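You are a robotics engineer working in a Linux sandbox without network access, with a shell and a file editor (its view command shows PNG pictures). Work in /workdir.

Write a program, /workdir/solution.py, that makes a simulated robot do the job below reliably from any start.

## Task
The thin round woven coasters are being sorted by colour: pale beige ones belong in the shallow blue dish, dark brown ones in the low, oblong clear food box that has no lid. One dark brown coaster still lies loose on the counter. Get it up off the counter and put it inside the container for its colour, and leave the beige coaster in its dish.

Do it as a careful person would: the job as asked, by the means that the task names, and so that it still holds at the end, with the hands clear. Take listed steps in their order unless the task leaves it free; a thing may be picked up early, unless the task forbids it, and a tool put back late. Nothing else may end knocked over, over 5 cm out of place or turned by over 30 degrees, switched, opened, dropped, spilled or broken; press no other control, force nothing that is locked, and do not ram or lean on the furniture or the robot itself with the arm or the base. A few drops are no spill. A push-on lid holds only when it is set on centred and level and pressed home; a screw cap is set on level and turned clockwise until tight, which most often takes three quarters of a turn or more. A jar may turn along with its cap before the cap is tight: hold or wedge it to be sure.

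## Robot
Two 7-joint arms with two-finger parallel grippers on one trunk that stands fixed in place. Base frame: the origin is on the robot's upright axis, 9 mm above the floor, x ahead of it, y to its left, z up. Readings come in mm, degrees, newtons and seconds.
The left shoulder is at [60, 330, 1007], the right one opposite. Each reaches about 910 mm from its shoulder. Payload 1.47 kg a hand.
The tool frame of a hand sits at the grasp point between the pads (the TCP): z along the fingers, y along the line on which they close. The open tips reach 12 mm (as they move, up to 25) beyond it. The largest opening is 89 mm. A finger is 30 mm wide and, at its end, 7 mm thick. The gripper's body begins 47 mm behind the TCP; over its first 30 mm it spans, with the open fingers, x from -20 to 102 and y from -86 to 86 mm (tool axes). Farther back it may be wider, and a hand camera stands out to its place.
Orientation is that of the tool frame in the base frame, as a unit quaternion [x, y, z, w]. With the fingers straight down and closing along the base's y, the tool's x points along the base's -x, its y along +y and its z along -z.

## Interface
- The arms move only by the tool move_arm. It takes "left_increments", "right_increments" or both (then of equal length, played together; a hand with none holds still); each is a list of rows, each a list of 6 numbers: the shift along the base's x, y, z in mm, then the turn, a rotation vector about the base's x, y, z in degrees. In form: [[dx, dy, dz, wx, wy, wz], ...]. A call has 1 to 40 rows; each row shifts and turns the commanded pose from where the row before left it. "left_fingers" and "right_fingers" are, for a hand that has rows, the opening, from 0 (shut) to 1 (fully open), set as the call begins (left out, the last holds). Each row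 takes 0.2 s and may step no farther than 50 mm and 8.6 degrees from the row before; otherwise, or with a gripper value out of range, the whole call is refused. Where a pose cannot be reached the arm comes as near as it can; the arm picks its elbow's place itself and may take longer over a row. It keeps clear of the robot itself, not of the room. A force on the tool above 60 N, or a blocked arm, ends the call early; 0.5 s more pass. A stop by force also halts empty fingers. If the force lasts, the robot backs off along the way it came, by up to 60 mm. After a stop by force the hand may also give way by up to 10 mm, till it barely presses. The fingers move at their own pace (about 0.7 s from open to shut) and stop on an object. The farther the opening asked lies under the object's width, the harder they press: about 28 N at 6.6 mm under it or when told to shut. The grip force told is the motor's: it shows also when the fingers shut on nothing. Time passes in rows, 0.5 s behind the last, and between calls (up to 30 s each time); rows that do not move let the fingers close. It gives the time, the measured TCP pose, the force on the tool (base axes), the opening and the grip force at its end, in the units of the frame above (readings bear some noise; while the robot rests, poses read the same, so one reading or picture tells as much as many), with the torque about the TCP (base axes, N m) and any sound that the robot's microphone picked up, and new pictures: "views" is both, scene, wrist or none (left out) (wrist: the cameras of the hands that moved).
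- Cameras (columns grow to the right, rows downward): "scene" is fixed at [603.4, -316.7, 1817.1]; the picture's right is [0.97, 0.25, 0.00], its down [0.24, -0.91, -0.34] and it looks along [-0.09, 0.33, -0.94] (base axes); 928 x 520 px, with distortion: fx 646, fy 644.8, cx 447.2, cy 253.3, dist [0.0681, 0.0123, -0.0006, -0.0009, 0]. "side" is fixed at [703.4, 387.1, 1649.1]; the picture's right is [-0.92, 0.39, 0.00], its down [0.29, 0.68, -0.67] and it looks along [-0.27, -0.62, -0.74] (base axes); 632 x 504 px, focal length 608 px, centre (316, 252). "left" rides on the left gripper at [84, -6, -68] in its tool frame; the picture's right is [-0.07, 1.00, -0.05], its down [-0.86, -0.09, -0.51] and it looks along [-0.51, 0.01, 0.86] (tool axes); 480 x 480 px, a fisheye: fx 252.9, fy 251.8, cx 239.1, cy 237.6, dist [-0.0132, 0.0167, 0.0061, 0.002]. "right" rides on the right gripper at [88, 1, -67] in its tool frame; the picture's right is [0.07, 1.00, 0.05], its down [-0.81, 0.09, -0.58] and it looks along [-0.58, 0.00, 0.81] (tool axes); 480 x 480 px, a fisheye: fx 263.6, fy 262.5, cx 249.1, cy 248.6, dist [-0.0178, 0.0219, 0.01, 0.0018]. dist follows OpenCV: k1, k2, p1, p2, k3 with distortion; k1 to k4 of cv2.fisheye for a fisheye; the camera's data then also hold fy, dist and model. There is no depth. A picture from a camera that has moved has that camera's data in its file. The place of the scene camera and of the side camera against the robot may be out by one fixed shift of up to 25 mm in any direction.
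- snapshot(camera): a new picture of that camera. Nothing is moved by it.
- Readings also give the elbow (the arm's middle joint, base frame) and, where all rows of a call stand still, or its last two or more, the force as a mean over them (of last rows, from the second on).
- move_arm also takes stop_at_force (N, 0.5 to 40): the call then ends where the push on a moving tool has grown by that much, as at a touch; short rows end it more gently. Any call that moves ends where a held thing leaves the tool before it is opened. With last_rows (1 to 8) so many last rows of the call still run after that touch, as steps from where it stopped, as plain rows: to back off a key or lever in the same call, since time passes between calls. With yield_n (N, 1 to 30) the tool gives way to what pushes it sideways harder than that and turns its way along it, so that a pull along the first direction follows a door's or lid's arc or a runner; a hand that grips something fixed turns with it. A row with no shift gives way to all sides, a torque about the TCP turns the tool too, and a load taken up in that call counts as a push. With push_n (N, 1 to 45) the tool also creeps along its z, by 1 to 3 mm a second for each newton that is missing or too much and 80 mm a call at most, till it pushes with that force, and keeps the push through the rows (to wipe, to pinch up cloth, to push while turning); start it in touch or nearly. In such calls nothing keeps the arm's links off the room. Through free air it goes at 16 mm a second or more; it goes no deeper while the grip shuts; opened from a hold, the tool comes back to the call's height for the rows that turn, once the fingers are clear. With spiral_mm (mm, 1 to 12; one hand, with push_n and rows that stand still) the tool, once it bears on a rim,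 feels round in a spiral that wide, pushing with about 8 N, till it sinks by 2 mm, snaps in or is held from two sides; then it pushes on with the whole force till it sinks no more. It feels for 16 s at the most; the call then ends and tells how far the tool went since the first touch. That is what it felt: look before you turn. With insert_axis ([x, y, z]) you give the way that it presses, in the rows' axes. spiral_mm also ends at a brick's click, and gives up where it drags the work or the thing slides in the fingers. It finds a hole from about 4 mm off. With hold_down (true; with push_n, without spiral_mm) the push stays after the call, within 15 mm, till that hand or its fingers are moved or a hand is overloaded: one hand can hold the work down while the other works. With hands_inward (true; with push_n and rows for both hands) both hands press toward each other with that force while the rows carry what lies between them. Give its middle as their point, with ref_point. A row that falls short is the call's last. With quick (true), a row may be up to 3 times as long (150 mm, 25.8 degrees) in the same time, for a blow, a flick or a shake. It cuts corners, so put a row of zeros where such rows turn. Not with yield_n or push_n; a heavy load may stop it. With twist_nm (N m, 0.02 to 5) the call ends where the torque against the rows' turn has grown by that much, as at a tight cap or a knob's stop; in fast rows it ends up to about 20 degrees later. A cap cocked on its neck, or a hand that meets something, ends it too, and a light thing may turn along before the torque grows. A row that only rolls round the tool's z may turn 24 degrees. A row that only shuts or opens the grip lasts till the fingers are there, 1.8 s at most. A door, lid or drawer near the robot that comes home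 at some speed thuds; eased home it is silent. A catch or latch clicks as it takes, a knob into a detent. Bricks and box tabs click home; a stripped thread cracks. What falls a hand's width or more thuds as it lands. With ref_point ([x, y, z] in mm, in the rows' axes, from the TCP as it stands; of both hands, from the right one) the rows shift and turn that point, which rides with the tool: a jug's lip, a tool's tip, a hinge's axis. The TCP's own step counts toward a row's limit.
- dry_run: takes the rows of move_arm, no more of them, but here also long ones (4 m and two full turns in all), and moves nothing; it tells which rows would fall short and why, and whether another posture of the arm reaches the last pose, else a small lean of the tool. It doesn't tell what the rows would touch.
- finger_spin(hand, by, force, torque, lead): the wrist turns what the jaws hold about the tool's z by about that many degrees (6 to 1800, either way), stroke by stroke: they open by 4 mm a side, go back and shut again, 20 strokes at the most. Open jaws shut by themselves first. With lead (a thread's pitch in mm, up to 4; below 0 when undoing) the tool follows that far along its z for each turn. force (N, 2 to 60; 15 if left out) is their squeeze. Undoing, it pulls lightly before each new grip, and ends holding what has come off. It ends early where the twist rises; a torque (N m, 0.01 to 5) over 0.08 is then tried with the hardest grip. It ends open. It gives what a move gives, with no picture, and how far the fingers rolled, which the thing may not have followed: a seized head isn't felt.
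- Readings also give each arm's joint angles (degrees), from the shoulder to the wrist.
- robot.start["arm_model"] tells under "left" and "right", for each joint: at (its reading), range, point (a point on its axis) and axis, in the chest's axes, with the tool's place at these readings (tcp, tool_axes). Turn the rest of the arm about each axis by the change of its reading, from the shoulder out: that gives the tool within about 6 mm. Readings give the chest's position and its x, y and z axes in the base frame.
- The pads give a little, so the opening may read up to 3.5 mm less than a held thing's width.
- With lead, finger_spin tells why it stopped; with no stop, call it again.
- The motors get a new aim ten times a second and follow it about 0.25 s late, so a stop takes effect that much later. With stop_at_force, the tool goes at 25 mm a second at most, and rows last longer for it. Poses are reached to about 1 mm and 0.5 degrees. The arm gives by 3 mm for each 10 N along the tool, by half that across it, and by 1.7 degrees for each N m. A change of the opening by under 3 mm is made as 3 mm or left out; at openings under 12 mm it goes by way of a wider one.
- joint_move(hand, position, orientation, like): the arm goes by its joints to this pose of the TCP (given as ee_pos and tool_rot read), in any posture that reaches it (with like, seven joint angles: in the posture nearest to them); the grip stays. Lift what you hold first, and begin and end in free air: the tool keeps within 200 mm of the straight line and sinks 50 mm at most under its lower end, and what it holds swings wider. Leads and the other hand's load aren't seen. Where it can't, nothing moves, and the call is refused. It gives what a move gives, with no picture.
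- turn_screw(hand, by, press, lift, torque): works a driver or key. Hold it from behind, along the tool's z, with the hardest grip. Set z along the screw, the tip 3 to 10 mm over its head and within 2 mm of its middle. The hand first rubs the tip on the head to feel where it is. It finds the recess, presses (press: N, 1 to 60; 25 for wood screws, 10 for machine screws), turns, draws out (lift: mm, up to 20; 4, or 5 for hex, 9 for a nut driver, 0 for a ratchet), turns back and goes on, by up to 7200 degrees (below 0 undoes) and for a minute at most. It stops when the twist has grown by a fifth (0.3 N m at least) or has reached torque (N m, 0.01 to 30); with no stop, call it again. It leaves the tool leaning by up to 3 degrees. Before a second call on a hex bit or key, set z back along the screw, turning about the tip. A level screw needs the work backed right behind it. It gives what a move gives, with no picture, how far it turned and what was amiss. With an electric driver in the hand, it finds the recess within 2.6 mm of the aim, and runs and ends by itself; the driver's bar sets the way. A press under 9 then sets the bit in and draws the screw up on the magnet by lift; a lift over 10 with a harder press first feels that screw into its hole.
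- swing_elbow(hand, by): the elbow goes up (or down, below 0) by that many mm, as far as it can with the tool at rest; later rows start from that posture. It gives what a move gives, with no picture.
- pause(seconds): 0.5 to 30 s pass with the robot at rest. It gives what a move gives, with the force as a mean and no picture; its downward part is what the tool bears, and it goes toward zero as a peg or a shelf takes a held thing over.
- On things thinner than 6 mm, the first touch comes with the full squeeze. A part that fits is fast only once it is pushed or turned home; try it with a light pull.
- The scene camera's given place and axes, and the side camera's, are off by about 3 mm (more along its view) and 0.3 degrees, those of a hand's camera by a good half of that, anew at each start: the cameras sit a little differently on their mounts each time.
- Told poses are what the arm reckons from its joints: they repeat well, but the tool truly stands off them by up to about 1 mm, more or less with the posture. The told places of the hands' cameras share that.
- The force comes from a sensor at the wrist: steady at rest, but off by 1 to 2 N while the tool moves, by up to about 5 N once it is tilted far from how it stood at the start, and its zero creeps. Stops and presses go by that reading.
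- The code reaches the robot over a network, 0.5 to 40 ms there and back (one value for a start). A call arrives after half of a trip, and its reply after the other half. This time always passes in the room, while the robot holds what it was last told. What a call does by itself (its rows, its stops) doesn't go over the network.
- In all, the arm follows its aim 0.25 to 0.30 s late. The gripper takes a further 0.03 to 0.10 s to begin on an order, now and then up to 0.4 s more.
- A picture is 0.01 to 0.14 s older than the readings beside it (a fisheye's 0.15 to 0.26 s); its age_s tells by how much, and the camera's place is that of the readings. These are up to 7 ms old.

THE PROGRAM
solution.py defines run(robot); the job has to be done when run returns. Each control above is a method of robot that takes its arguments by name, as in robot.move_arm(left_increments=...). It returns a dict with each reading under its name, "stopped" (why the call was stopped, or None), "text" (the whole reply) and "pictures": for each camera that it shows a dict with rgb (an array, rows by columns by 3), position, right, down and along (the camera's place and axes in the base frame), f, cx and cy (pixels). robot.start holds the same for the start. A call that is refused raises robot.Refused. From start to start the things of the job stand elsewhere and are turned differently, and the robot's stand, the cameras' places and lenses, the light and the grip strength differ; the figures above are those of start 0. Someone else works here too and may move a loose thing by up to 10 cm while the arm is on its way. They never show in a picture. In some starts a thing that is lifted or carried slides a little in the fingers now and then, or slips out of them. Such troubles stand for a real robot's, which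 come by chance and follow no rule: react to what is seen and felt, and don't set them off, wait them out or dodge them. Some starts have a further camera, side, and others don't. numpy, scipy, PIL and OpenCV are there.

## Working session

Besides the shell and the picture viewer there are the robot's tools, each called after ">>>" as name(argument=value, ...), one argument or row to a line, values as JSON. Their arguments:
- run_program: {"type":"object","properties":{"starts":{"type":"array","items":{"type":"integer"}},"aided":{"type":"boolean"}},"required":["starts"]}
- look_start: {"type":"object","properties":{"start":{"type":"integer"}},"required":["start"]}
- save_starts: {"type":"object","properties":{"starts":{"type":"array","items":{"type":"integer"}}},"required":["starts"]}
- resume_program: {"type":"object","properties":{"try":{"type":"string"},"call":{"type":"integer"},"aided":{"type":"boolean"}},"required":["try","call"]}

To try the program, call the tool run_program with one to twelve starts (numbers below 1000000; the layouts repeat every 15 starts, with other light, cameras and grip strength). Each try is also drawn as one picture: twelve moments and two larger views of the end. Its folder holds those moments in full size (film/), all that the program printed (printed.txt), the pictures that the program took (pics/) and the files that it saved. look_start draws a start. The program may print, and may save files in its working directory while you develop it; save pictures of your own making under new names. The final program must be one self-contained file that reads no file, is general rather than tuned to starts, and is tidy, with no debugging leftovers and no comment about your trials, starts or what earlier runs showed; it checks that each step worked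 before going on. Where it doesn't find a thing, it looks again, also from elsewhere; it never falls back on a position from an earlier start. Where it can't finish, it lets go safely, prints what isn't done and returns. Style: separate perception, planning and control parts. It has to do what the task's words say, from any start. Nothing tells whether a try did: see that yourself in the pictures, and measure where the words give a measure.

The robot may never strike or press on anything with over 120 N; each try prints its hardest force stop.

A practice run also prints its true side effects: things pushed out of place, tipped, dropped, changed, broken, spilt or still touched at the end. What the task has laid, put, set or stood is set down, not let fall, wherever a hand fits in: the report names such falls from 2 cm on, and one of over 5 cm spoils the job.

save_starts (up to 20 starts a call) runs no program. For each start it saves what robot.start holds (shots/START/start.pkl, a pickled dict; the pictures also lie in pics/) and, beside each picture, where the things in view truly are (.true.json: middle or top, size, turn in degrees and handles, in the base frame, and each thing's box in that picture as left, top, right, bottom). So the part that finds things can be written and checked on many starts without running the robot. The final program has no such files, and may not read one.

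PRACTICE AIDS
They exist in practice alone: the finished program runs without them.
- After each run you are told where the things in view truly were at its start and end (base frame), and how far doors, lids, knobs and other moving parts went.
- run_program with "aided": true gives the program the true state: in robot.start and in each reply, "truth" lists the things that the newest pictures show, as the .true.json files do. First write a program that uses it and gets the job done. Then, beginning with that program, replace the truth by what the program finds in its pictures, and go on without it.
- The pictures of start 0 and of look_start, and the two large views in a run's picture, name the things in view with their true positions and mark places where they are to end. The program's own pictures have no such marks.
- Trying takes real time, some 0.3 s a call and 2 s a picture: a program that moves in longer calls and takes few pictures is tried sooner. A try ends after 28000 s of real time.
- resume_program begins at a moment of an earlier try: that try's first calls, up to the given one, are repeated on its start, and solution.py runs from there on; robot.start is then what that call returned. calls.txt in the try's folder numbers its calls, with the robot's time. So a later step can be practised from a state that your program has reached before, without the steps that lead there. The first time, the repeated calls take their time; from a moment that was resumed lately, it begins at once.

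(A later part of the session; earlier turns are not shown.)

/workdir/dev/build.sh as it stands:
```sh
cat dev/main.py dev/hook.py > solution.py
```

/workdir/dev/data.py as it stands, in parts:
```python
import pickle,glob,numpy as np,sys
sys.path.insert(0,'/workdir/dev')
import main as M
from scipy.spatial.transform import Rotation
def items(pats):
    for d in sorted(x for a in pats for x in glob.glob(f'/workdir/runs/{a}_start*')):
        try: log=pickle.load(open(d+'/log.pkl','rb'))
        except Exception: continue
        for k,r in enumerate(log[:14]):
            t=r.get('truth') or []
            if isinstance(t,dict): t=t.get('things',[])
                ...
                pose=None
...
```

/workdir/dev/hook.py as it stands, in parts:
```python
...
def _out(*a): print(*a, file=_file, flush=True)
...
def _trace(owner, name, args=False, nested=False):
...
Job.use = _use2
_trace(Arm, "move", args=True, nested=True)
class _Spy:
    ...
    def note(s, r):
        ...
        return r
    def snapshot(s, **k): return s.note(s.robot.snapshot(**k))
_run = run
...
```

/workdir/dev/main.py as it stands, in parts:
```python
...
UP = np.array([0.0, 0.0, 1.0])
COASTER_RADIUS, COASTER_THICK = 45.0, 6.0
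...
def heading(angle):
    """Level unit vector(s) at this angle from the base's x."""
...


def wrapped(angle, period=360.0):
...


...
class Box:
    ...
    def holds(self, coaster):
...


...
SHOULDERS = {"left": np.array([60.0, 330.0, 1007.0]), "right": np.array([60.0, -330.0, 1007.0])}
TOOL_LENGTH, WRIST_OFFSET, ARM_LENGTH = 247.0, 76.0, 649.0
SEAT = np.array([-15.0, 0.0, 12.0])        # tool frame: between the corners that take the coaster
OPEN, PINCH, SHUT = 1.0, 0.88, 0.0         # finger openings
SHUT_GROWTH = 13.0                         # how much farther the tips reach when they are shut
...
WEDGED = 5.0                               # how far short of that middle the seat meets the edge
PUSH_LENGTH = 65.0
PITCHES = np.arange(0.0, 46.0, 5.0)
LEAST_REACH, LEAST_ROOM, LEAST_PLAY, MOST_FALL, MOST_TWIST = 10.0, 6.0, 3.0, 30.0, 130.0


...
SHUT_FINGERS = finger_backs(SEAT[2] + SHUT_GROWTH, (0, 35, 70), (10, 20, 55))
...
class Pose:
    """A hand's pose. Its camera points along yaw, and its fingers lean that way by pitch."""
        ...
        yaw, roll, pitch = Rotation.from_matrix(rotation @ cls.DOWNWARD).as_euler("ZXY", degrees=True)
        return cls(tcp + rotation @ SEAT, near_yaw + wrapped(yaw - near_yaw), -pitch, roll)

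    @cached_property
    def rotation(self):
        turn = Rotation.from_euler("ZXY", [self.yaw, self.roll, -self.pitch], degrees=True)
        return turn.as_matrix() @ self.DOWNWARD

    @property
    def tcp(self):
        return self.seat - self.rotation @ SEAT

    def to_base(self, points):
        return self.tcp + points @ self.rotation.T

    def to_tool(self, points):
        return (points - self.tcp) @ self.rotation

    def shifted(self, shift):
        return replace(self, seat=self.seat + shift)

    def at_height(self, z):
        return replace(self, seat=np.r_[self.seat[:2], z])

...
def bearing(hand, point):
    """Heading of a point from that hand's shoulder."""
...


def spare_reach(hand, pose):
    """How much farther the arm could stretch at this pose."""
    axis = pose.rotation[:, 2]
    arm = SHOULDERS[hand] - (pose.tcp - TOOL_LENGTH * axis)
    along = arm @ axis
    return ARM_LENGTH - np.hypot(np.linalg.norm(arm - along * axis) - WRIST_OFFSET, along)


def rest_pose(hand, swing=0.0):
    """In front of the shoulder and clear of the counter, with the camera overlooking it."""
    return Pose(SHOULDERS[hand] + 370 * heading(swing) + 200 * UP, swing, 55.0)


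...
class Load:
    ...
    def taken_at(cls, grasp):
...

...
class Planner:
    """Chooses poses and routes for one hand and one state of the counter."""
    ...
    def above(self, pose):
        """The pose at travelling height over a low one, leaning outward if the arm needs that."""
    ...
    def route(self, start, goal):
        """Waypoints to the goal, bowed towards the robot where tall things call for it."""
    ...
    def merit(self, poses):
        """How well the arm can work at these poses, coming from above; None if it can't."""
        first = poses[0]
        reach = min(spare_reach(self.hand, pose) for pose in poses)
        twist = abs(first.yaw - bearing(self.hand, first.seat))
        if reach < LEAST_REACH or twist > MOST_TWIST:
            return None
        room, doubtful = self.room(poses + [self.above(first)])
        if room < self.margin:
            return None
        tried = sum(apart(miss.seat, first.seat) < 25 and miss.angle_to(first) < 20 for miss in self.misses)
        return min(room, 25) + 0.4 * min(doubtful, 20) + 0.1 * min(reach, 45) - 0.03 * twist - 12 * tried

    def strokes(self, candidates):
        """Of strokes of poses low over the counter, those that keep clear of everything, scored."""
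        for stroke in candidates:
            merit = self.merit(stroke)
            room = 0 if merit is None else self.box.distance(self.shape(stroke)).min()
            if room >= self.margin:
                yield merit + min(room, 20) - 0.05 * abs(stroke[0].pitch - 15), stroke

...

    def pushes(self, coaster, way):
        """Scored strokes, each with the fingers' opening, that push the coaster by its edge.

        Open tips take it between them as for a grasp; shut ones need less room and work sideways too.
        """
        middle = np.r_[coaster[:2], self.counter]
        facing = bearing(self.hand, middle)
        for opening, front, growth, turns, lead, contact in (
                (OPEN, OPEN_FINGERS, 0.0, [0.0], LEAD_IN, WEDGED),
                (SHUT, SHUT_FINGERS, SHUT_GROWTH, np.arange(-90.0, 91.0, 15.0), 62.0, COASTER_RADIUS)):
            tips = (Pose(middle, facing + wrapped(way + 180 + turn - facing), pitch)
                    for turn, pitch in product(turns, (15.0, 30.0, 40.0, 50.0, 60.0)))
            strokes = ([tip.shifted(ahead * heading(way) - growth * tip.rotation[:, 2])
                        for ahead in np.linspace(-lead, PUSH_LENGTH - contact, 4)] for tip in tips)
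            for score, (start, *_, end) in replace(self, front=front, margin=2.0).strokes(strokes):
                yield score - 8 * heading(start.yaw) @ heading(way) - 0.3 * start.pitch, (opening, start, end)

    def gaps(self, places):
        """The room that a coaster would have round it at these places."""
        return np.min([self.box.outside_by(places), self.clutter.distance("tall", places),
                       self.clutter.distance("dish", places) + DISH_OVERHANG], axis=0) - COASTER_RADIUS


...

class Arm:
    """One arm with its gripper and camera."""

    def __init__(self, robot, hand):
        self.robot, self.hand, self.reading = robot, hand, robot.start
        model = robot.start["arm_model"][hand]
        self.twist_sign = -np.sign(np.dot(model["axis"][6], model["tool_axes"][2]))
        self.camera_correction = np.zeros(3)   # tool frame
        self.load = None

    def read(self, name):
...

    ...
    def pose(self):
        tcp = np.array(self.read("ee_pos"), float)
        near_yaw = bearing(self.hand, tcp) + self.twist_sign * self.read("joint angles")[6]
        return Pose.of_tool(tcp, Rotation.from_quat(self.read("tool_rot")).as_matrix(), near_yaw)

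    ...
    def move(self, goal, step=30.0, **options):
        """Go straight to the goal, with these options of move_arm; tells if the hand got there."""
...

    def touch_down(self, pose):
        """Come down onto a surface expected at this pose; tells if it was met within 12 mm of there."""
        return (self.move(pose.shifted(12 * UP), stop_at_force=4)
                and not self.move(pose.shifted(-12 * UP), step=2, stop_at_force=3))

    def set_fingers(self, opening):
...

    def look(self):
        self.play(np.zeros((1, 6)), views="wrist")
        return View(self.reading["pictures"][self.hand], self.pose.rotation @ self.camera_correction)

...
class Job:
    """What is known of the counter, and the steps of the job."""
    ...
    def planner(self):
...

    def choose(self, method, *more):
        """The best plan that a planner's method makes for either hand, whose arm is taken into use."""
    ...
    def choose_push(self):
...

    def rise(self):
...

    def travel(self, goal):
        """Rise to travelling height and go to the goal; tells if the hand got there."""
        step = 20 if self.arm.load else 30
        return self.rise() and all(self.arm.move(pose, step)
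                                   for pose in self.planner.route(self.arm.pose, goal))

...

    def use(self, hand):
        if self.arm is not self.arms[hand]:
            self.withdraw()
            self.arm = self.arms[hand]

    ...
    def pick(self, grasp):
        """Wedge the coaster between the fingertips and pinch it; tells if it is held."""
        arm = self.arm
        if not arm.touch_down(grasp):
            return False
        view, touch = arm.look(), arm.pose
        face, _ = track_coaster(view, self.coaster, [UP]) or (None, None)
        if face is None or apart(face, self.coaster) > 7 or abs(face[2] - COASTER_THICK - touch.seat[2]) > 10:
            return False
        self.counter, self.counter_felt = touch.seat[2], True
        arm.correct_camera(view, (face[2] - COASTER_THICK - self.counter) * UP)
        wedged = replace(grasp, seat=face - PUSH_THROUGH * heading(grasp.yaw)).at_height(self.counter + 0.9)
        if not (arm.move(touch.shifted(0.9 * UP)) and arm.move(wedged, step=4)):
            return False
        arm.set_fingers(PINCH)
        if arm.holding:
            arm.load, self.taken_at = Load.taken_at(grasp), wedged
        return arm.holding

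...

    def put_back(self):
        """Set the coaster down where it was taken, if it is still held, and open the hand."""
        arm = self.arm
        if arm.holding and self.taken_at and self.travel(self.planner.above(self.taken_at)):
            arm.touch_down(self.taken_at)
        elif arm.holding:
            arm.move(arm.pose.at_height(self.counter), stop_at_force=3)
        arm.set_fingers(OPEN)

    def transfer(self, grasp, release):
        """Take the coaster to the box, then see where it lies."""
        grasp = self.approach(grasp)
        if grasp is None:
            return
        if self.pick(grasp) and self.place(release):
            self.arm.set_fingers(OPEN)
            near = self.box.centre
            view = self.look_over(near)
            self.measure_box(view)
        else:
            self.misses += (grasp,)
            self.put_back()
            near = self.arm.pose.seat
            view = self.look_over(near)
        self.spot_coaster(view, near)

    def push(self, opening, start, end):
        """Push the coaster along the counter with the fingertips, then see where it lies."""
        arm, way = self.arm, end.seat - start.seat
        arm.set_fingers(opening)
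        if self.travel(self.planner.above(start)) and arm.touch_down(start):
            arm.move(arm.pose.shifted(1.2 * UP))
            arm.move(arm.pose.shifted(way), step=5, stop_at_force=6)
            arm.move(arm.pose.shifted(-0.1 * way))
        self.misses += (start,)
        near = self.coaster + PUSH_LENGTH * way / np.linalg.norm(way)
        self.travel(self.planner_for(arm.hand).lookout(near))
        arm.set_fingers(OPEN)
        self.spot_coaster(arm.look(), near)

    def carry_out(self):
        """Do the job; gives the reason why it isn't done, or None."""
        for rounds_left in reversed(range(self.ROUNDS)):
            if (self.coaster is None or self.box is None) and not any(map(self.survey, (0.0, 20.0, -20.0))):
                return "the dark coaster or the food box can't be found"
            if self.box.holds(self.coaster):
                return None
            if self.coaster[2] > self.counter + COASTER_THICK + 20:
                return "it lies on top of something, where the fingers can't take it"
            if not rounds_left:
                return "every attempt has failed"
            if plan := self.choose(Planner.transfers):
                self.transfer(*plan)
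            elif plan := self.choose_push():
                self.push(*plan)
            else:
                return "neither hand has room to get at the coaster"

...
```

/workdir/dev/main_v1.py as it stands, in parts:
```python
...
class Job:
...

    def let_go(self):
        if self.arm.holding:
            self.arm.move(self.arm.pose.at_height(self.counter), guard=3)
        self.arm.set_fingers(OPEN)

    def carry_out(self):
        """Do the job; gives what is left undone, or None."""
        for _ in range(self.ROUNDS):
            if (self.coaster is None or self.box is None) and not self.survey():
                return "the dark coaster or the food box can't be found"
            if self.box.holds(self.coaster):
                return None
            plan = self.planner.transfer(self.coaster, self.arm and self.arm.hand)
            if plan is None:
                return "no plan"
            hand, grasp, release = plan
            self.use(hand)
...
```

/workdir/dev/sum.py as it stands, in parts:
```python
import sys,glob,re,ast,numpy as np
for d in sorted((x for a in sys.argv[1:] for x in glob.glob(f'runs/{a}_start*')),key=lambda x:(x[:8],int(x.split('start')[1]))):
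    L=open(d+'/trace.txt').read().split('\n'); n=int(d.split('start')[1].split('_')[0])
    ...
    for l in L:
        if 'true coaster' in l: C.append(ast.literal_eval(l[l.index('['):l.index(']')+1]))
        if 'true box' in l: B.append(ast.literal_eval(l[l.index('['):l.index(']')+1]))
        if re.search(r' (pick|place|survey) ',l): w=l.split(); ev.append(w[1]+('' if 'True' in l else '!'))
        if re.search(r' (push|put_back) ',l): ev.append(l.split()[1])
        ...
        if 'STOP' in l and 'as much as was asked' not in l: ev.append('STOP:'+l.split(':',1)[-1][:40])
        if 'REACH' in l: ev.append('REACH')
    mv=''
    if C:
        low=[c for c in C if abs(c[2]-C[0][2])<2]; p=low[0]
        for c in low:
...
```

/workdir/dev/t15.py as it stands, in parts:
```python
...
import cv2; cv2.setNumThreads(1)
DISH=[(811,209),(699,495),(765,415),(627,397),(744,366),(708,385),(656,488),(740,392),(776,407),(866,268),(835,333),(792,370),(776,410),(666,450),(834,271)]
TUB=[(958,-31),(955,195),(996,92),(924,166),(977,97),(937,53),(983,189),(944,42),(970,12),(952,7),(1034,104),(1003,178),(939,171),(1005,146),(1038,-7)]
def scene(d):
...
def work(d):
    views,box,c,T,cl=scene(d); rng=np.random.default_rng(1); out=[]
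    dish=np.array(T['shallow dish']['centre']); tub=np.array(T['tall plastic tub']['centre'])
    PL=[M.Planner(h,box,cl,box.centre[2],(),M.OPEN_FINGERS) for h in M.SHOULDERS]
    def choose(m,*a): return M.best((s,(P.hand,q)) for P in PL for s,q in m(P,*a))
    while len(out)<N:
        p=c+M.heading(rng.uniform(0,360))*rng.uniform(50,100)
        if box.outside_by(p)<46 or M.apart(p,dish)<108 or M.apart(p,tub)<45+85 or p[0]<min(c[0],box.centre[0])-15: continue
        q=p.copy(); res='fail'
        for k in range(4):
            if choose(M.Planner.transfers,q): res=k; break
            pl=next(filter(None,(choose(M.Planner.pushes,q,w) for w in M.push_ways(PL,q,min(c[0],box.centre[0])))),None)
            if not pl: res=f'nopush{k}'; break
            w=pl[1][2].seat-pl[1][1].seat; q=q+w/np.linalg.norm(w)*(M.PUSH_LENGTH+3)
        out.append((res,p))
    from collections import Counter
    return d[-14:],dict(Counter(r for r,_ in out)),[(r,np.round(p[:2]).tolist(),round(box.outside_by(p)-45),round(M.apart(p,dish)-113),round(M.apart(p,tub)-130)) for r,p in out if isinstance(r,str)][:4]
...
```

```bash
cd /workdir && cp dev/main.py dev/main_v2.py && python3 - <<'EOF'
s=open('dev/main.py').read()
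def swap(a,b,new):
    global s
    i=s.index(a); j=s.index(b,i); s=s[:i]+new+s[j:]
def rep(a,b):
    global s
    assert s.count(a)==1,(a,s.count(a)); s=s.replace(a,b)
rep("TOOL_LENGTH, WRIST_OFFSET, ARM_LENGTH = 247.0, 76.0, 649.0","UPPER_ARM, FOREARM, FOREARM_KINK, WRIST_OFFSET, TOOL_LENGTH = 298.0, 351.0, 12.7, 76.0, 247.0")
swap("def spare_reach(","def rest_pose",'''def shoulder_to_wrist(hand, pose):
    axis = pose.rotation[:, 2]
    flange = pose.tcp - TOOL_LENGTH * axis - SHOULDERS[hand]
    aside = flange - (flange @ axis) * axis
    return flange - WRIST_OFFSET * aside / np.linalg.norm(aside)


def spare_reach(hand, pose):
    """How much farther the arm could stretch at this pose."""
    return UPPER_ARM + FOREARM - np.linalg.norm(shoulder_to_wrist(hand, pose))


def wrist_bend(hand, pose):
    """How far the hand bends down from the forearm, with the elbow up; the wrist may flip below 0."""
    wrist = shoulder_to_wrist(hand, pose)
    span, axis = np.linalg.norm(wrist), pose.rotation[:, 2]
    at_wrist = np.arccos(np.clip((FOREARM ** 2 + span ** 2 - UPPER_ARM ** 2) / (2 * FOREARM * span), -1, 1))
    hand_slope = np.arctan2(-axis[2], axis[:2] @ wrist[:2] / np.linalg.norm(wrist[:2]))
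    return np.degrees(hand_slope - at_wrist + np.arcsin(wrist[2] / span)) - FOREARM_KINK


''')
rep("""        twist = abs(first.yaw - bearing(self.hand, first.seat))
        if reach < LEAST_REACH or twist > MOST_TWIST:
            return None
        room, doubtful = self.room(poses + [self.above(first)])
        if room < self.margin:
            return None
""","""        twist = abs(first.yaw - bearing(self.hand, first.seat))
        if reach < LEAST_REACH or twist > MOST_TWIST:
            return None
        bend = min(wrist_bend(self.hand, pose) for pose in poses)
        room, doubtful = self.room(poses + [self.above(first)])
        if bend < 0 or room < self.margin:
            return None
""")
rep("""        return min(room, 25) + 0.4 * min(doubtful, 20) + 0.1 * min(reach, 45) - 0.03 * twist - 12 * tried
""","""        ease = 0.1 * min(reach, 45) + 0.3 * min(bend, 20) - 0.03 * twist
        return min(room, 25) + 0.4 * min(doubtful, 20) + ease - 12 * tried
""")
rep("""                yield merit + min(room, 20) - 0.05 * abs(stroke[0].pitch - 15), stroke""",
"""                yield merit + min(room, 20) - np.interp(stroke[0].pitch, *LEAN_COST), stroke""")
rep("PITCHES = np.arange(0.0, 46.0, 5.0)\n","PITCHES = np.arange(0.0, 46.0, 5.0)\nLEAN_COST = ((0, 15, 35, 55), (1, 0, 1.5, 14))   # by pitch: leaning tips have less hold on a thin edge\n")
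swap("    def pushes(self","    def gaps(self",'''    def pushes(self, coaster, way):
        """Scored pairs of poses between which the shut tips push the coaster this way by its edge."""
        edge = np.r_[coaster[:2], self.counter] - COASTER_RADIUS * heading(way)
        facing = bearing(self.hand, edge)
        tips = (Pose(edge, facing + wrapped(way + 180 + turn - facing), pitch)
                for turn, pitch in product(np.arange(-90.0, 91.0, 10.0), (15.0, 25.0, 35.0, 45.0, 50.0, 55.0)))
        strokes = ([tip.shifted(ahead * heading(way) - SHUT_GROWTH * tip.rotation[:, 2])
                    for ahead in np.linspace(-PUSH_RUN_UP, PUSH_LENGTH, 4)] for tip in tips)
        for score, (start, *_, end) in replace(self, front=SHUT_FINGERS, margin=2.0).strokes(strokes):
            yield score - 8 * heading(start.yaw) @ heading(way), (start, end)

''')
rep("PUSH_LENGTH = 65.0\n","PUSH_RUN_UP, PUSH_LENGTH = 16.0, 65.0      # the shut tips' stroke before and past the coaster's edge\n")
rep("    def push(self, opening, start, end):","    def push(self, start, end):")
rep("with the fingertips, then see","with the shut fingertips, then see")
rep("        arm.set_fingers(opening)\n        if self.travel","        arm.set_fingers(SHUT)\n        if self.travel")
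open('dev/main.py','w').write(s)
t=open('dev/t15.py').read()
t=t.replace("w=pl[1][2].seat-pl[1][1].seat","w=pl[1][1].seat-pl[1][0].seat")
open('dev/t15.py','w').write(t)
EOF
time OMP_NUM_THREADS=1 OPENBLAS_NUM_THREADS=1 timeout 570 python3 dev/t15.py 60 011 012
```

```text
uns/011_start0 {0: 46, 1: 13, 2: 1} []
ns/012_start16 {0: 60} []
uns/011_start2 {0: 60} []
ns/012_start18 {0: 60} []
uns/011_start4 {1: 27, 0: 33} []
uns/011_start5 {0: 60} []
uns/011_start6 {0: 60} []
uns/011_start7 {0: 60} []
uns/011_start8 {1: 9, 0: 51} []
uns/011_start9 {0: 42, 1: 16, 2: 2} []
ns/012_start25 {0: 39, 1: 19, 2: 2} []
ns/012_start26 {0: 56, 1: 4} []
ns/011_start12 {0: 60} []
ns/011_start13 {0: 60} []
ns/011_start14 {0: 60} []
real	1m34.424s
user	3m2.691s
sys	0m0.188s
```

```bash
cd /workdir && python3 - <<'EOF'
s=open('dev/main.py').read()
def swap(a,b,new):
    global s
    i=s.index(a); j=s.index(b,i) if b else len(s); s=s[:i]+new+s[j:]
def rep(a,b):
    global s
    assert s.count(a)==1,(a,s.count(a)); s=s.replace(a,b)
rep('''class Arm:
''','''class GiveUp(Exception):
    """The job can't be finished; the text tells why."""


class Arm:
''')
rep("""        self.camera_correction = np.zeros(3)   # tool frame
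""","""        self.easy_joints = np.multiply(self.read("joint angles"), [1, 1, 0, 1, 0, 1, 0])
        self.camera_correction = np.zeros(3)   # tool frame
""")
rep('''+ self.twist_sign * self.read("joint angles")[6]''','''+ 0.5 * self.twist_sign * self.read("joint angles")[6]''')
rep('''    def touch_down(self''','''    def unwind(self):
        """Bring the joints back to an easy posture; the hand must be in free air."""
        pose = self.pose
        self.reading = self.robot.joint_move(
            hand=self.hand, position=pose.tcp.tolist(), like=self.easy_joints.tolist(),
            orientation=Rotation.from_matrix(pose.rotation).as_quat().tolist())

    def touch_down(self''')
rep('''    @property
    def front(self):
        if self.load:''','''    @property
    def wrist_flipped(self):
        joints = self.read("joint angles")
        return abs(joints[4]) > 100 or joints[5] < 0

    @property
    def front(self):
        if self.load:''')
rep('''    def look(self):
''','''    def let_go(self):
        """Open the jaws. The coaster can stay wedged in them, so feel for it from a little higher up."""
        low = self.pose
        for _ in range(5):
            self.set_fingers(OPEN)
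            self.move(low.shifted(9 * UP))
            self.set_fingers(PINCH)
            if not self.holding:
                self.set_fingers(OPEN)
                return
            self.move(low.shifted(2 * UP))
        self.set_fingers(OPEN)
        raise GiveUp("it won't come out of the fingers")

    def look(self):
''')
swap("    def travel(self","    def use(self",'''    def follow_route(self, goal):
        step = 20 if self.arm.load else 30
        return self.rise() and all(self.arm.move(pose, step)
                                   for pose in self.planner.route(self.arm.pose, goal))

    def travel(self, goal):
        """Rise to travelling height and go to the goal; tells if the hand got there."""
        if self.follow_route(goal):
            return True
        if not (self.arm.wrist_flipped and self.follow_route(rest_pose(self.arm.hand))):
            return False
        self.arm.unwind()
        return self.follow_route(goal)

    def withdraw(self):
        if self.arm:
            self.follow_route(rest_pose(self.arm.hand))
        self.arm = None

''')
rep("""        if not (arm.move(touch.shifted(0.9 * UP)) and arm.move(wedged, step=4)):
            return False
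        arm.set_fingers(PINCH)""","""        if arm.move(touch.shifted(0.9 * UP)):
            arm.move(wedged, step=4)
        arm.set_fingers(PINCH)""")
swap("    def put_back(self","    def transfer(self",'''    def put_back(self):
        """Set the coaster down where it was taken, if it is still held, and open the hand."""
        arm = self.arm
        if not arm.holding:
            arm.set_fingers(OPEN)
            return
        if self.travel(self.planner.above(self.taken_at)):
            arm.move(self.taken_at.shifted(2 * UP), stop_at_force=3)
        else:
            arm.move(arm.pose.at_height(self.counter + 3), stop_at_force=3)
        arm.let_go()

''')
rep("""            self.arm.set_fingers(OPEN)
            near = self.box.centre""","""            self.arm.let_go()
            near = self.box.centre""")
swap("    def carry_out(self",None,'''    def done(self):
        """Whether the coaster is seen in the box; looks for whichever of the two has been lost."""
        if (self.coaster is None or self.box is None) and not any(map(self.survey, (0.0, 20.0, -20.0))):
            raise GiveUp("one of the two can't be found")
        return self.box.holds(self.coaster)

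    def advance(self):
        """Take the coaster to the box, or else push it to where that can be done."""
        if self.coaster[2] > self.counter + COASTER_THICK + 20:
            raise GiveUp("it lies on top of something, where the fingers can't take it")
        if plan := self.choose(Planner.transfers):
            self.transfer(*plan)
        elif plan := self.choose_push():
            self.push(*plan)
        else:
            raise GiveUp("neither hand has room to get at it")

    def carry_out(self):
        for _ in range(self.ROUNDS):
            if self.done():
                return
            self.advance()
        if not self.done():
            raise GiveUp("every attempt has failed")


def run(robot):
    job = Job(robot)
    try:
        job.carry_out()
        print("The dark coaster lies in the food box.")
    except (GiveUp, robot.Refused) as reason:
        print(f"Not done: the dark coaster is not seen in the food box: {reason}.")
        if job.arm:
            job.put_back()
    job.withdraw()
''')
open('dev/main.py','w').write(s)
h=open('dev/hook.py').read()
h=h.replace("    def snapshot(s, **k)","    def joint_move(s, **k):\n        r = s.note(s.robot.joint_move(**k)); _out('       UNWIND', r[k['hand'] + '_joint angles']); return r\n    def snapshot(s, **k)")
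h=h.replace('_trace(Arm, "move"','_trace(Arm, "let_go", nested=True)\n_trace(Arm, "move"')
open('dev/hook.py','w').write(h)
t=open('dev/sum.py').read()
t=t.replace("        if 'REACH' in l: ev.append('REACH')","        if 'REACH' in l: ev.append('REACH')\n        if 'UNWIND' in l: ev.append('UNWIND')\n        if 'fingers 0.88 8' in l and ev and ev[-1] in('place','place!','STUCK'): ev.append('STUCK')\n        if ' let_go ' in l: ev.append('free')")
t=t.replace("        if 'true coaster' in l: C.append(ast.literal_eval(l[l.index('['):l.index(']')+1]))","        if 'true coaster' in l:\n            c=ast.literal_eval(l[l.index('['):l.index(']')+1])\n            if np.hypot(c[0]-DISH[n%15][0],c[1]-DISH[n%15][1])>25: C.append(c)")
t=t.replace("for d in sorted(","DISH=[(811,209),(699,495),(765,415),(627,397),(744,366),(708,385),(656,488),(740,392),(776,407),(866,268),(835,333),(792,370),(776,410),(666,450),(834,271)]\nfor d in sorted(",1)
open('dev/sum.py','w').write(t)
EOF
cat > dev/force_push.py <<'EOF'

# ---- development: force one push and one put-back before the real transfer
_choose = Job.choose
_forced = [1]
def _choose2(s, method, *more):
    if _forced and method is Planner.transfers: _forced.pop(); return None
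    return _choose(s, method, *more)
Job.choose = _choose2
_rel = Planner.releases
_once = [1]
def _rel2(s, load=None):
    if load and _once: _once.pop(); return []
    return _rel(s, load)
Planner.releases = _rel2
EOF
sh dev/build.sh; tail -3 runs/021_start39/calls.txt
```

```text
40 89.8 s move_arm
41 91.3 s move_arm
42 94.6 s move_arm
```

>>> resume_program(
  try="021_start39",
  call=42,
  aided=true,
)

```text
start 39: the program ran to its end; ended at 161 s after 35 calls; force stops 0; side effects: none; picture: runs/023_start39/film.png
truly, at the start (base frame, mm): woven coaster middle [779.0, 96.0, 932.0], turned -124.0 degrees; foodbox top [641.0, -143.0, 933.0], turned -150.0 degrees; food box middle [641.0, -143.0, 962.0], turned -150.0 degrees; clothes brush middle [335.0, 928.0, 994.0], turned -11.0 degrees
truly, at the end (base frame, mm): woven coaster middle [641.0, -144.0, 936.0], turned -170.0 degrees; foodbox top [641.0, -143.0, 933.0], turned -150.0 degrees; food box middle [641.0, -143.0, 962.0], turned -150.0 degrees
truly, parts that move: blender pulse button slides from 0 (shut) to 4 (open) mm: -0 at the start, -0 to -0 on the way, -0 at the end
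The dark coaster lies in the food box.
```

```bash
cd /workdir && python3 dev/sum.py 023; wc -l dev/main.py; sed -n 1,330p dev/main.py
```

```text
023_start39 L9 l REACH UNWIND survey pick place free  end[ 0. -1.  3.] | 
1028 dev/main.py
"""Put the loose dark brown coaster into the clear food box.

The coaster is a shade wider than the open jaws. The fingertips are set on the counter beside
it, slid over it until it wedges between them, and closed on its edge. The hand then lowers it
into the box with the jaws along the box's length. A coaster that lies too far off or too close
to something else for that is first pushed along the counter to a better place.

Lengths are in mm and angles in degrees, in the base frame unless said otherwise.
"""
from dataclasses import dataclass, replace
from functools import cached_property
from itertools import product

import cv2
import numpy as np
from scipy.optimize import least_squares
from scipy.spatial.transform import Rotation

UP = np.array([0.0, 0.0, 1.0])

COASTER_RADIUS, COASTER_THICK = 45.0, 6.0
RING_RADIUS = 31.8                         # the pale ring on the coaster's front; its back is plain
BOX_HALF = np.array([80.0, 55.0])          # outside half length and half width
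BOX_HEIGHT, BOX_WALL, BOX_FLOOR, BOX_CORNER = 65.0, 3.0, 4.0, 16.0
DISH_HEIGHT, DISH_OVERHANG = 30.0, 12.0    # the rim's height, and how far it juts out past the foot

WORK_AREA = (480.0, 1120.0, -500.0, 600.0)  # x from, x to, y from, y to
WORK_HEIGHTS = np.arange(860.0, 1001.0, 35.0)


def heading(angle):
    """Level unit vector(s) at this angle from the base's x."""
    a = np.radians(angle)
    return np.stack([np.cos(a), np.sin(a), np.zeros_like(a)], -1)


def wrapped(angle, period=360.0):
    return (angle + period / 2) % period - period / 2


def apart(a, b):
    """Distance between two points as seen from above."""
    return np.linalg.norm((a - b)[..., :2], axis=-1)


def best(scored):
    """Of pairs of a score and an option, the option that scores highest; None if there is none."""
    return max(scored, key=lambda pair: pair[0], default=(0, None))[1]


# ------------------------------------------------------------------------------------------
# Perception
# ------------------------------------------------------------------------------------------

@dataclass(frozen=True, eq=False)
class Box:
    """The food box: the middle of its underside, and the heading of its length."""
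    centre: np.ndarray
    yaw: float

    @cached_property
    def axes(self):
        return np.column_stack([heading(self.yaw), heading(self.yaw + 90), UP])

    def outside_by(self, points):
        """How far points lie outside the wall as seen from above; below 0 inside."""
        q = np.abs(((points - self.centre) @ self.axes)[..., :2]) - BOX_HALF + BOX_CORNER
        return np.linalg.norm(np.maximum(q, 0), axis=-1) + np.minimum(q.max(-1), 0) - BOX_CORNER

    def distance(self, points, hollow=False):
        """Distance of points from the box as a block, or from its wall alone."""
        aside = self.outside_by(points)
        if hollow:
            aside = np.maximum(aside, -BOX_WALL - aside)
        above = points[..., 2] - self.centre[2] - BOX_HEIGHT
        return np.hypot(np.maximum(aside, 0), np.maximum(above, 0))

    def holds(self, coaster):
        return self.outside_by(coaster) < -20 and coaster[2] < self.centre[2] + BOX_HEIGHT - 15


class View:
    """A picture with its camera model."""

    def __init__(self, picture, correction=0.0):
        self.origin = np.array(picture["position"], float) + correction
        u, _, vt = np.linalg.svd(np.array([picture[k] for k in ("right", "down", "along")], float))
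        self.axes = u @ vt
        self.focal = np.array([picture["f"], picture.get("fy", picture["f"])], float)
        self.middle = np.array([picture["cx"], picture["cy"]], float)
        self.fisheye = picture.get("model") == "fisheye"
        self.dist = np.r_[np.array(picture.get("dist", []), float), np.zeros(5)][:5]
        rgb = np.asarray(picture["rgb"], np.float32) + 8.0
        self.light = np.log(rgb[..., :2].mean(-1))
        self.blueness = np.log(rgb[..., 2] / rgb[..., 0])
        self.redness = np.log(rgb[..., 0] / rgb[..., 1])

    def project(self, points):
        q = (points - self.origin) @ self.axes.T
        k = self.dist
        if self.fisheye:
            r = np.hypot(q[..., 0], q[..., 1]) + 1e-9
            t = np.arctan2(r, q[..., 2])
            xy = q[..., :2] * (t * np.polyval(np.r_[k[3::-1], 1.0], t * t) / r)[..., None]
            seen = t < 1.0
        else:
            x, y = (q[..., i] / np.maximum(q[..., 2], 1.0) for i in (0, 1))
            r2 = x * x + y * y
            gain = 1 + r2 * (k[0] + r2 * (k[1] + r2 * k[4]))
            xy = np.stack([x * gain + 2 * k[2] * x * y + k[3] * (r2 + 2 * x * x),
                           y * gain + k[2] * (r2 + 2 * y * y) + 2 * k[3] * x * y], -1)
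            seen = r2 < 2.0
        pixels = xy * self.focal + self.middle
        pixels[~seen] = -10.0
        return pixels.astype(np.float32)

    def sample(self, image, points):
        """The image at a two-dimensional array of points; NaN where they are out of view."""
        return cv2.remap(image, self.project(points), None, cv2.INTER_LINEAR,
                         borderMode=cv2.BORDER_CONSTANT, borderValue=np.nan)

    def onto_plane(self, points, anchor, normal):
        """Points moved along their lines of sight onto a plane."""
        rays = points - self.origin
        return self.origin + rays * ((anchor - self.origin) @ normal / (rays @ normal))[..., None]

    def pixel_size(self, point):
        return np.linalg.norm(point - self.origin) / self.focal[0]


def area_around(point, half):
    return (point[0] - half, point[0] + half, point[1] - half, point[1] + half)


def plane_grid(area, z, step):
    x, y = np.meshgrid(np.arange(area[0], area[1], step), np.arange(area[2], area[3], step))
    return np.stack([x, y, np.full_like(x, z)], -1)


def disc_spokes(normal, count):
    """Unit vectors all round a normal."""
    first = np.cross([0.0, 1.0, 0.0], normal)
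    first /= np.linalg.norm(first)
    turn = np.linspace(0, 2 * np.pi, count, endpoint=False)
    return np.outer(np.cos(turn), first) + np.outer(np.sin(turn), np.cross(normal, first))


def crest(response):
    """For each row: the place of its highest hump, as a fractional index, and its height."""
    response = np.nan_to_num(response, nan=-1.0)
    index, height = np.arange(response.shape[1]), response.max(1)
    near = np.abs(index - response.argmax(1)[:, None]) <= 8
    weight = np.maximum(response - 0.5 * height[:, None], 0) * near + 1e-9
    return weight @ index / weight.sum(1), height


def fit_coaster(view, centre, normal, ringed):
    """Fit the coaster near a guess, by its ring or by its dark outline.

    Gives the middle of its upper face, and the share of the circle that fits.
    """
    spokes = disc_spokes(normal, 72)
    radius, gap, thick = (RING_RADIUS, 16, 0.0) if ringed else (COASTER_RADIUS - 1, 5, COASTER_THICK)
    sunk = thick * np.outer(spokes @ (view.origin - centre) > radius, normal)   # the near, lower edge
    for span in (7.0, 3.0, 2.5):
        radii = radius + 0.25 * np.arange(-4 * span - gap, 4 * span + gap + 1)
        lines = (centre - sunk)[:, None] + spokes[:, None] * radii[:, None]
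        profile = cv2.GaussianBlur(view.sample(np.exp(view.light), lines), (13, 1), 3.0)
        inner, outer = profile[:, :-2 * gap], profile[:, 2 * gap:]
        if ringed:
            place, height = crest(profile[:, gap:-gap] / np.maximum(inner, outer) - 1)
        else:
            place, height = crest((outer - inner) / outer[:, -1:] * (inner[:, :1] < 0.7 * outer[:, -1:]))
        seen = height > 0.08
        if seen.sum() < 24:
            return centre, 0.0
        marks = (centre - sunk + spokes * (radii[gap] + 0.25 * place)[:, None])[seen]

        def misfit(middle):
            anchors = middle - sunk[seen]
            return np.linalg.norm(view.onto_plane(marks, anchors, normal) - anchors, axis=1) - radius

        fit = least_squares(misfit, centre, loss="cauchy", f_scale=0.5, max_nfev=30)
        centre = fit.x
    return centre, np.sum(np.abs(fit.fun) < max(0.6, 0.5 * view.pixel_size(centre))) / len(spokes)


def coaster_candidates(view, z, area, ringed, step=2.0):
    """Scored places on a level plane that look like a dark disc, with a pale ring or without."""
    r = np.hypot(*np.meshgrid(*[np.arange(-52, 52.1, step)] * 2))
    disc = r < 52
    template = 0.6 * (r > COASTER_RADIUS) + ringed * np.exp(-0.5 * ((r - RING_RADIUS) / 2.5) ** 2)
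    template = ((template - template[disc].mean()) * disc).astype(np.float32)
    window = (disc / disc.sum()).astype(np.float32)
    grid = plane_grid(area, z, step)
    image = np.nan_to_num(view.sample(view.light, grid) - np.median(view.light))
    image = cv2.GaussianBlur(image, (0, 0), 0.8)
    variance = cv2.filter2D(image * image, -1, window) - cv2.filter2D(image, -1, window) ** 2
    score = cv2.filter2D(image, -1, template) / np.sqrt(
        (np.maximum(variance, 0) + 0.005) * disc.sum() * (template ** 2).sum())
    peaks = (score == cv2.dilate(score, np.ones((15, 15)))) & (score > (0.35 if ringed else 0.6))
    return list(zip(score[peaks], grid[peaks]))


def find_coaster(views, heights, area):
    """The middle of the dark coaster's upper face, or None."""
    for ringed, view in product((True, False), views):
        candidates = [c for z in heights for c in coaster_candidates(view, z, area, ringed)]
        for _, guess in sorted(candidates, key=lambda c: -c[0])[:5]:
            centre, share = fit_coaster(view, guess, UP, ringed)
            if share > 0.6:
                return centre
    return None


def track_coaster(view, centre, normals):
    """The coaster's face and whichever of these normals fits best near a guess, or None."""
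    for ringed in (True, False):
        fits = [(*fit_coaster(view, centre, normal, ringed), normal) for normal in normals]
        found = best((share, (face, normal)) for face, share, normal in fits if share > 0.5)
        if found:
            return found
    return None


def box_silhouette(box, eye):
    """Points and outward normals on the box's outline as seen from the eye.

    A wall seen from outside ends at its foot, one seen from inside at its rim.
    """
    points, normals = [], []
    for axis, sign in product((0, 1), (1, -1)):
        normal = sign * box.axes[:, axis]
        middle = box.centre + BOX_HALF[axis] * normal
        if (eye - middle) @ normal < 0:
            middle = middle + BOX_HEIGHT * UP
        along = np.linspace(-1, 1, 24) * (BOX_HALF[1 - axis] - BOX_CORNER)
        points.append(middle + np.outer(along, box.axes[:, 1 - axis]))
        normals.append(np.tile(normal, (len(along), 1)))
    return np.array(points), np.array(normals)


def wall_marks(view, box, span):
    """Where the clear plastic's blue tint ends near each point of the box's outline.

    Gives the points, by wall, and which of them were seen clear of anything dark or vivid.
    """
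    points, normals = box_silhouette(box, view.origin)
    gap = int(max(4, 3 * view.pixel_size(box.centre)))
    offsets = 0.5 * np.arange(-2 * span - gap, 2 * span + gap + 1)
    lines = points.reshape(-1, 1, 3) + normals.reshape(-1, 1, 3) * offsets[:, None]
    blueness, light = (view.sample(cv2.GaussianBlur(image, (0, 0), 1.0), lines)
                       for image in (view.blueness, view.light))
    place, height = crest(blueness[:, :-2 * gap] - blueness[:, 2 * gap:])
    seen = (height > 0.035) & (height < 0.3) & (light.min(1) > np.percentile(np.nan_to_num(light), 70) - 0.7)
    return points + normals * (offsets[gap] + 0.5 * place).reshape(4, -1, 1), seen.reshape(4, -1)


def fit_box(view, box):
    """Fit the box's outline near a guess: the box, and the share of the outline that fits."""
    for span in (8.0, 5.0, 3.0):
        marks, seen = wall_marks(view, box, span)
        if seen.sum() < 24:
            return box, 0.0
        rays = marks[seen] - view.origin

        def misfit(change):
            points = marks[seen] + rays * change[2] / rays[:, 2:]
            return Box(box.centre + change[:3], box.yaw + change[3]).outside_by(points)

        fit = least_squares(lambda change: np.r_[misfit(change), 0.15 * change[2]],
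                            np.zeros(4), loss="cauchy", f_scale=1.0, max_nfev=30)
        box = Box(box.centre + fit.x[:3], box.yaw + fit.x[3])
    return box, np.sum(np.abs(fit.fun[:-1]) < max(1.5, view.pixel_size(box.centre))) / seen.size


def box_candidates(view, z, area, step=2.5):
    """Places and headings, best first, where four edges enclose a paler, bluer patch."""
    middle = np.array([np.mean(area[:2]), np.mean(area[2:])])
    half = np.hypot(area[1] - area[0], area[3] - area[2]) / 2 + 100
    grid = plane_grid(area_around(middle, half), z, step)
    vivid = np.abs(view.blueness - np.median(view.blueness)) > 0.5
    blueness = np.where(vivid, np.nan, view.blueness).astype(np.float32)
    levels = [cv2.GaussianBlur(view.sample(blueness, grid + h * UP), (0, 0), 1.0)
              for h in (0, BOX_HEIGHT)]
    size = len(grid)
    along = np.arange(size) * step - half
    found = []
    for yaw in range(0, 180, 6):
        turn = cv2.getRotationMatrix2D((half / step, half / step), yaw, 1.0)
        turned = [cv2.warpAffine(level, turn, (size, size), borderValue=np.nan) for level in levels]
        eye = turn[:, :2] @ (view.origin[:2] - middle)
        walls = []
        for axis in (0, 1):
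            length = int(2 * (BOX_HALF[1 - axis] - BOX_CORNER) / step)
            drops = [np.roll(level, 2, 1 - axis) - np.roll(level, -2, 1 - axis) for level in turned]
            foot, rim = (cv2.blur(np.nan_to_num(np.clip(drop, -0.1, 0.1)),
                                  (length, 1) if axis else (1, length)) for drop in drops)
            for sign in (1, -1):
                from_outside = np.expand_dims(sign * (eye[axis] - along) > 0, axis)
                walls.append(np.roll(sign * np.where(from_outside, foot, rim),
                                     -sign * round(BOX_HALF[axis] / step), 1 - axis))
        places = np.stack(np.meshgrid(along, along), -1) @ turn[:, :2] + middle
        within = np.all((places > area[::2]) & (places < area[1::2]), axis=-1)
        score = (np.mean(walls, 0) + np.min(walls, 0)) * within
        best = np.unravel_index(score.argmax(), score.shape)
        found.append((score[best], Box(np.r_[places[best], z], float(yaw))))
    return [box for _, box in sorted(found, key=lambda f: -f[0])]


def find_box(view, z, area):
    """The share of its outline that fits and the box standing at about height z, or (0, None)."""
    fits = [fit_box(view, guess) for guess in box_candidates(view, z, area)[:5]]
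    return max(((share, box) for box, share in fits if share > 0.5 and abs(box.centre[2] - z) < 30),
               key=lambda fit: fit[0], default=(0.0, None))


def agreed_box(sightings):
    """Of what find_box gave for several views, the box that they support most, or None."""
    found = [(share, box) for share, box in sightings if box]
    return best((share + sum(vote for vote, other in found if apart(other.centre, box.centre) < 45), box)
                for share, box in found)


class Clutter:
    """What else stands on the counter, as maps of the distance to it."""
    STEP = 4.0

    def __init__(self, views, box, coaster):
        self.counter = box.centre[2]
```

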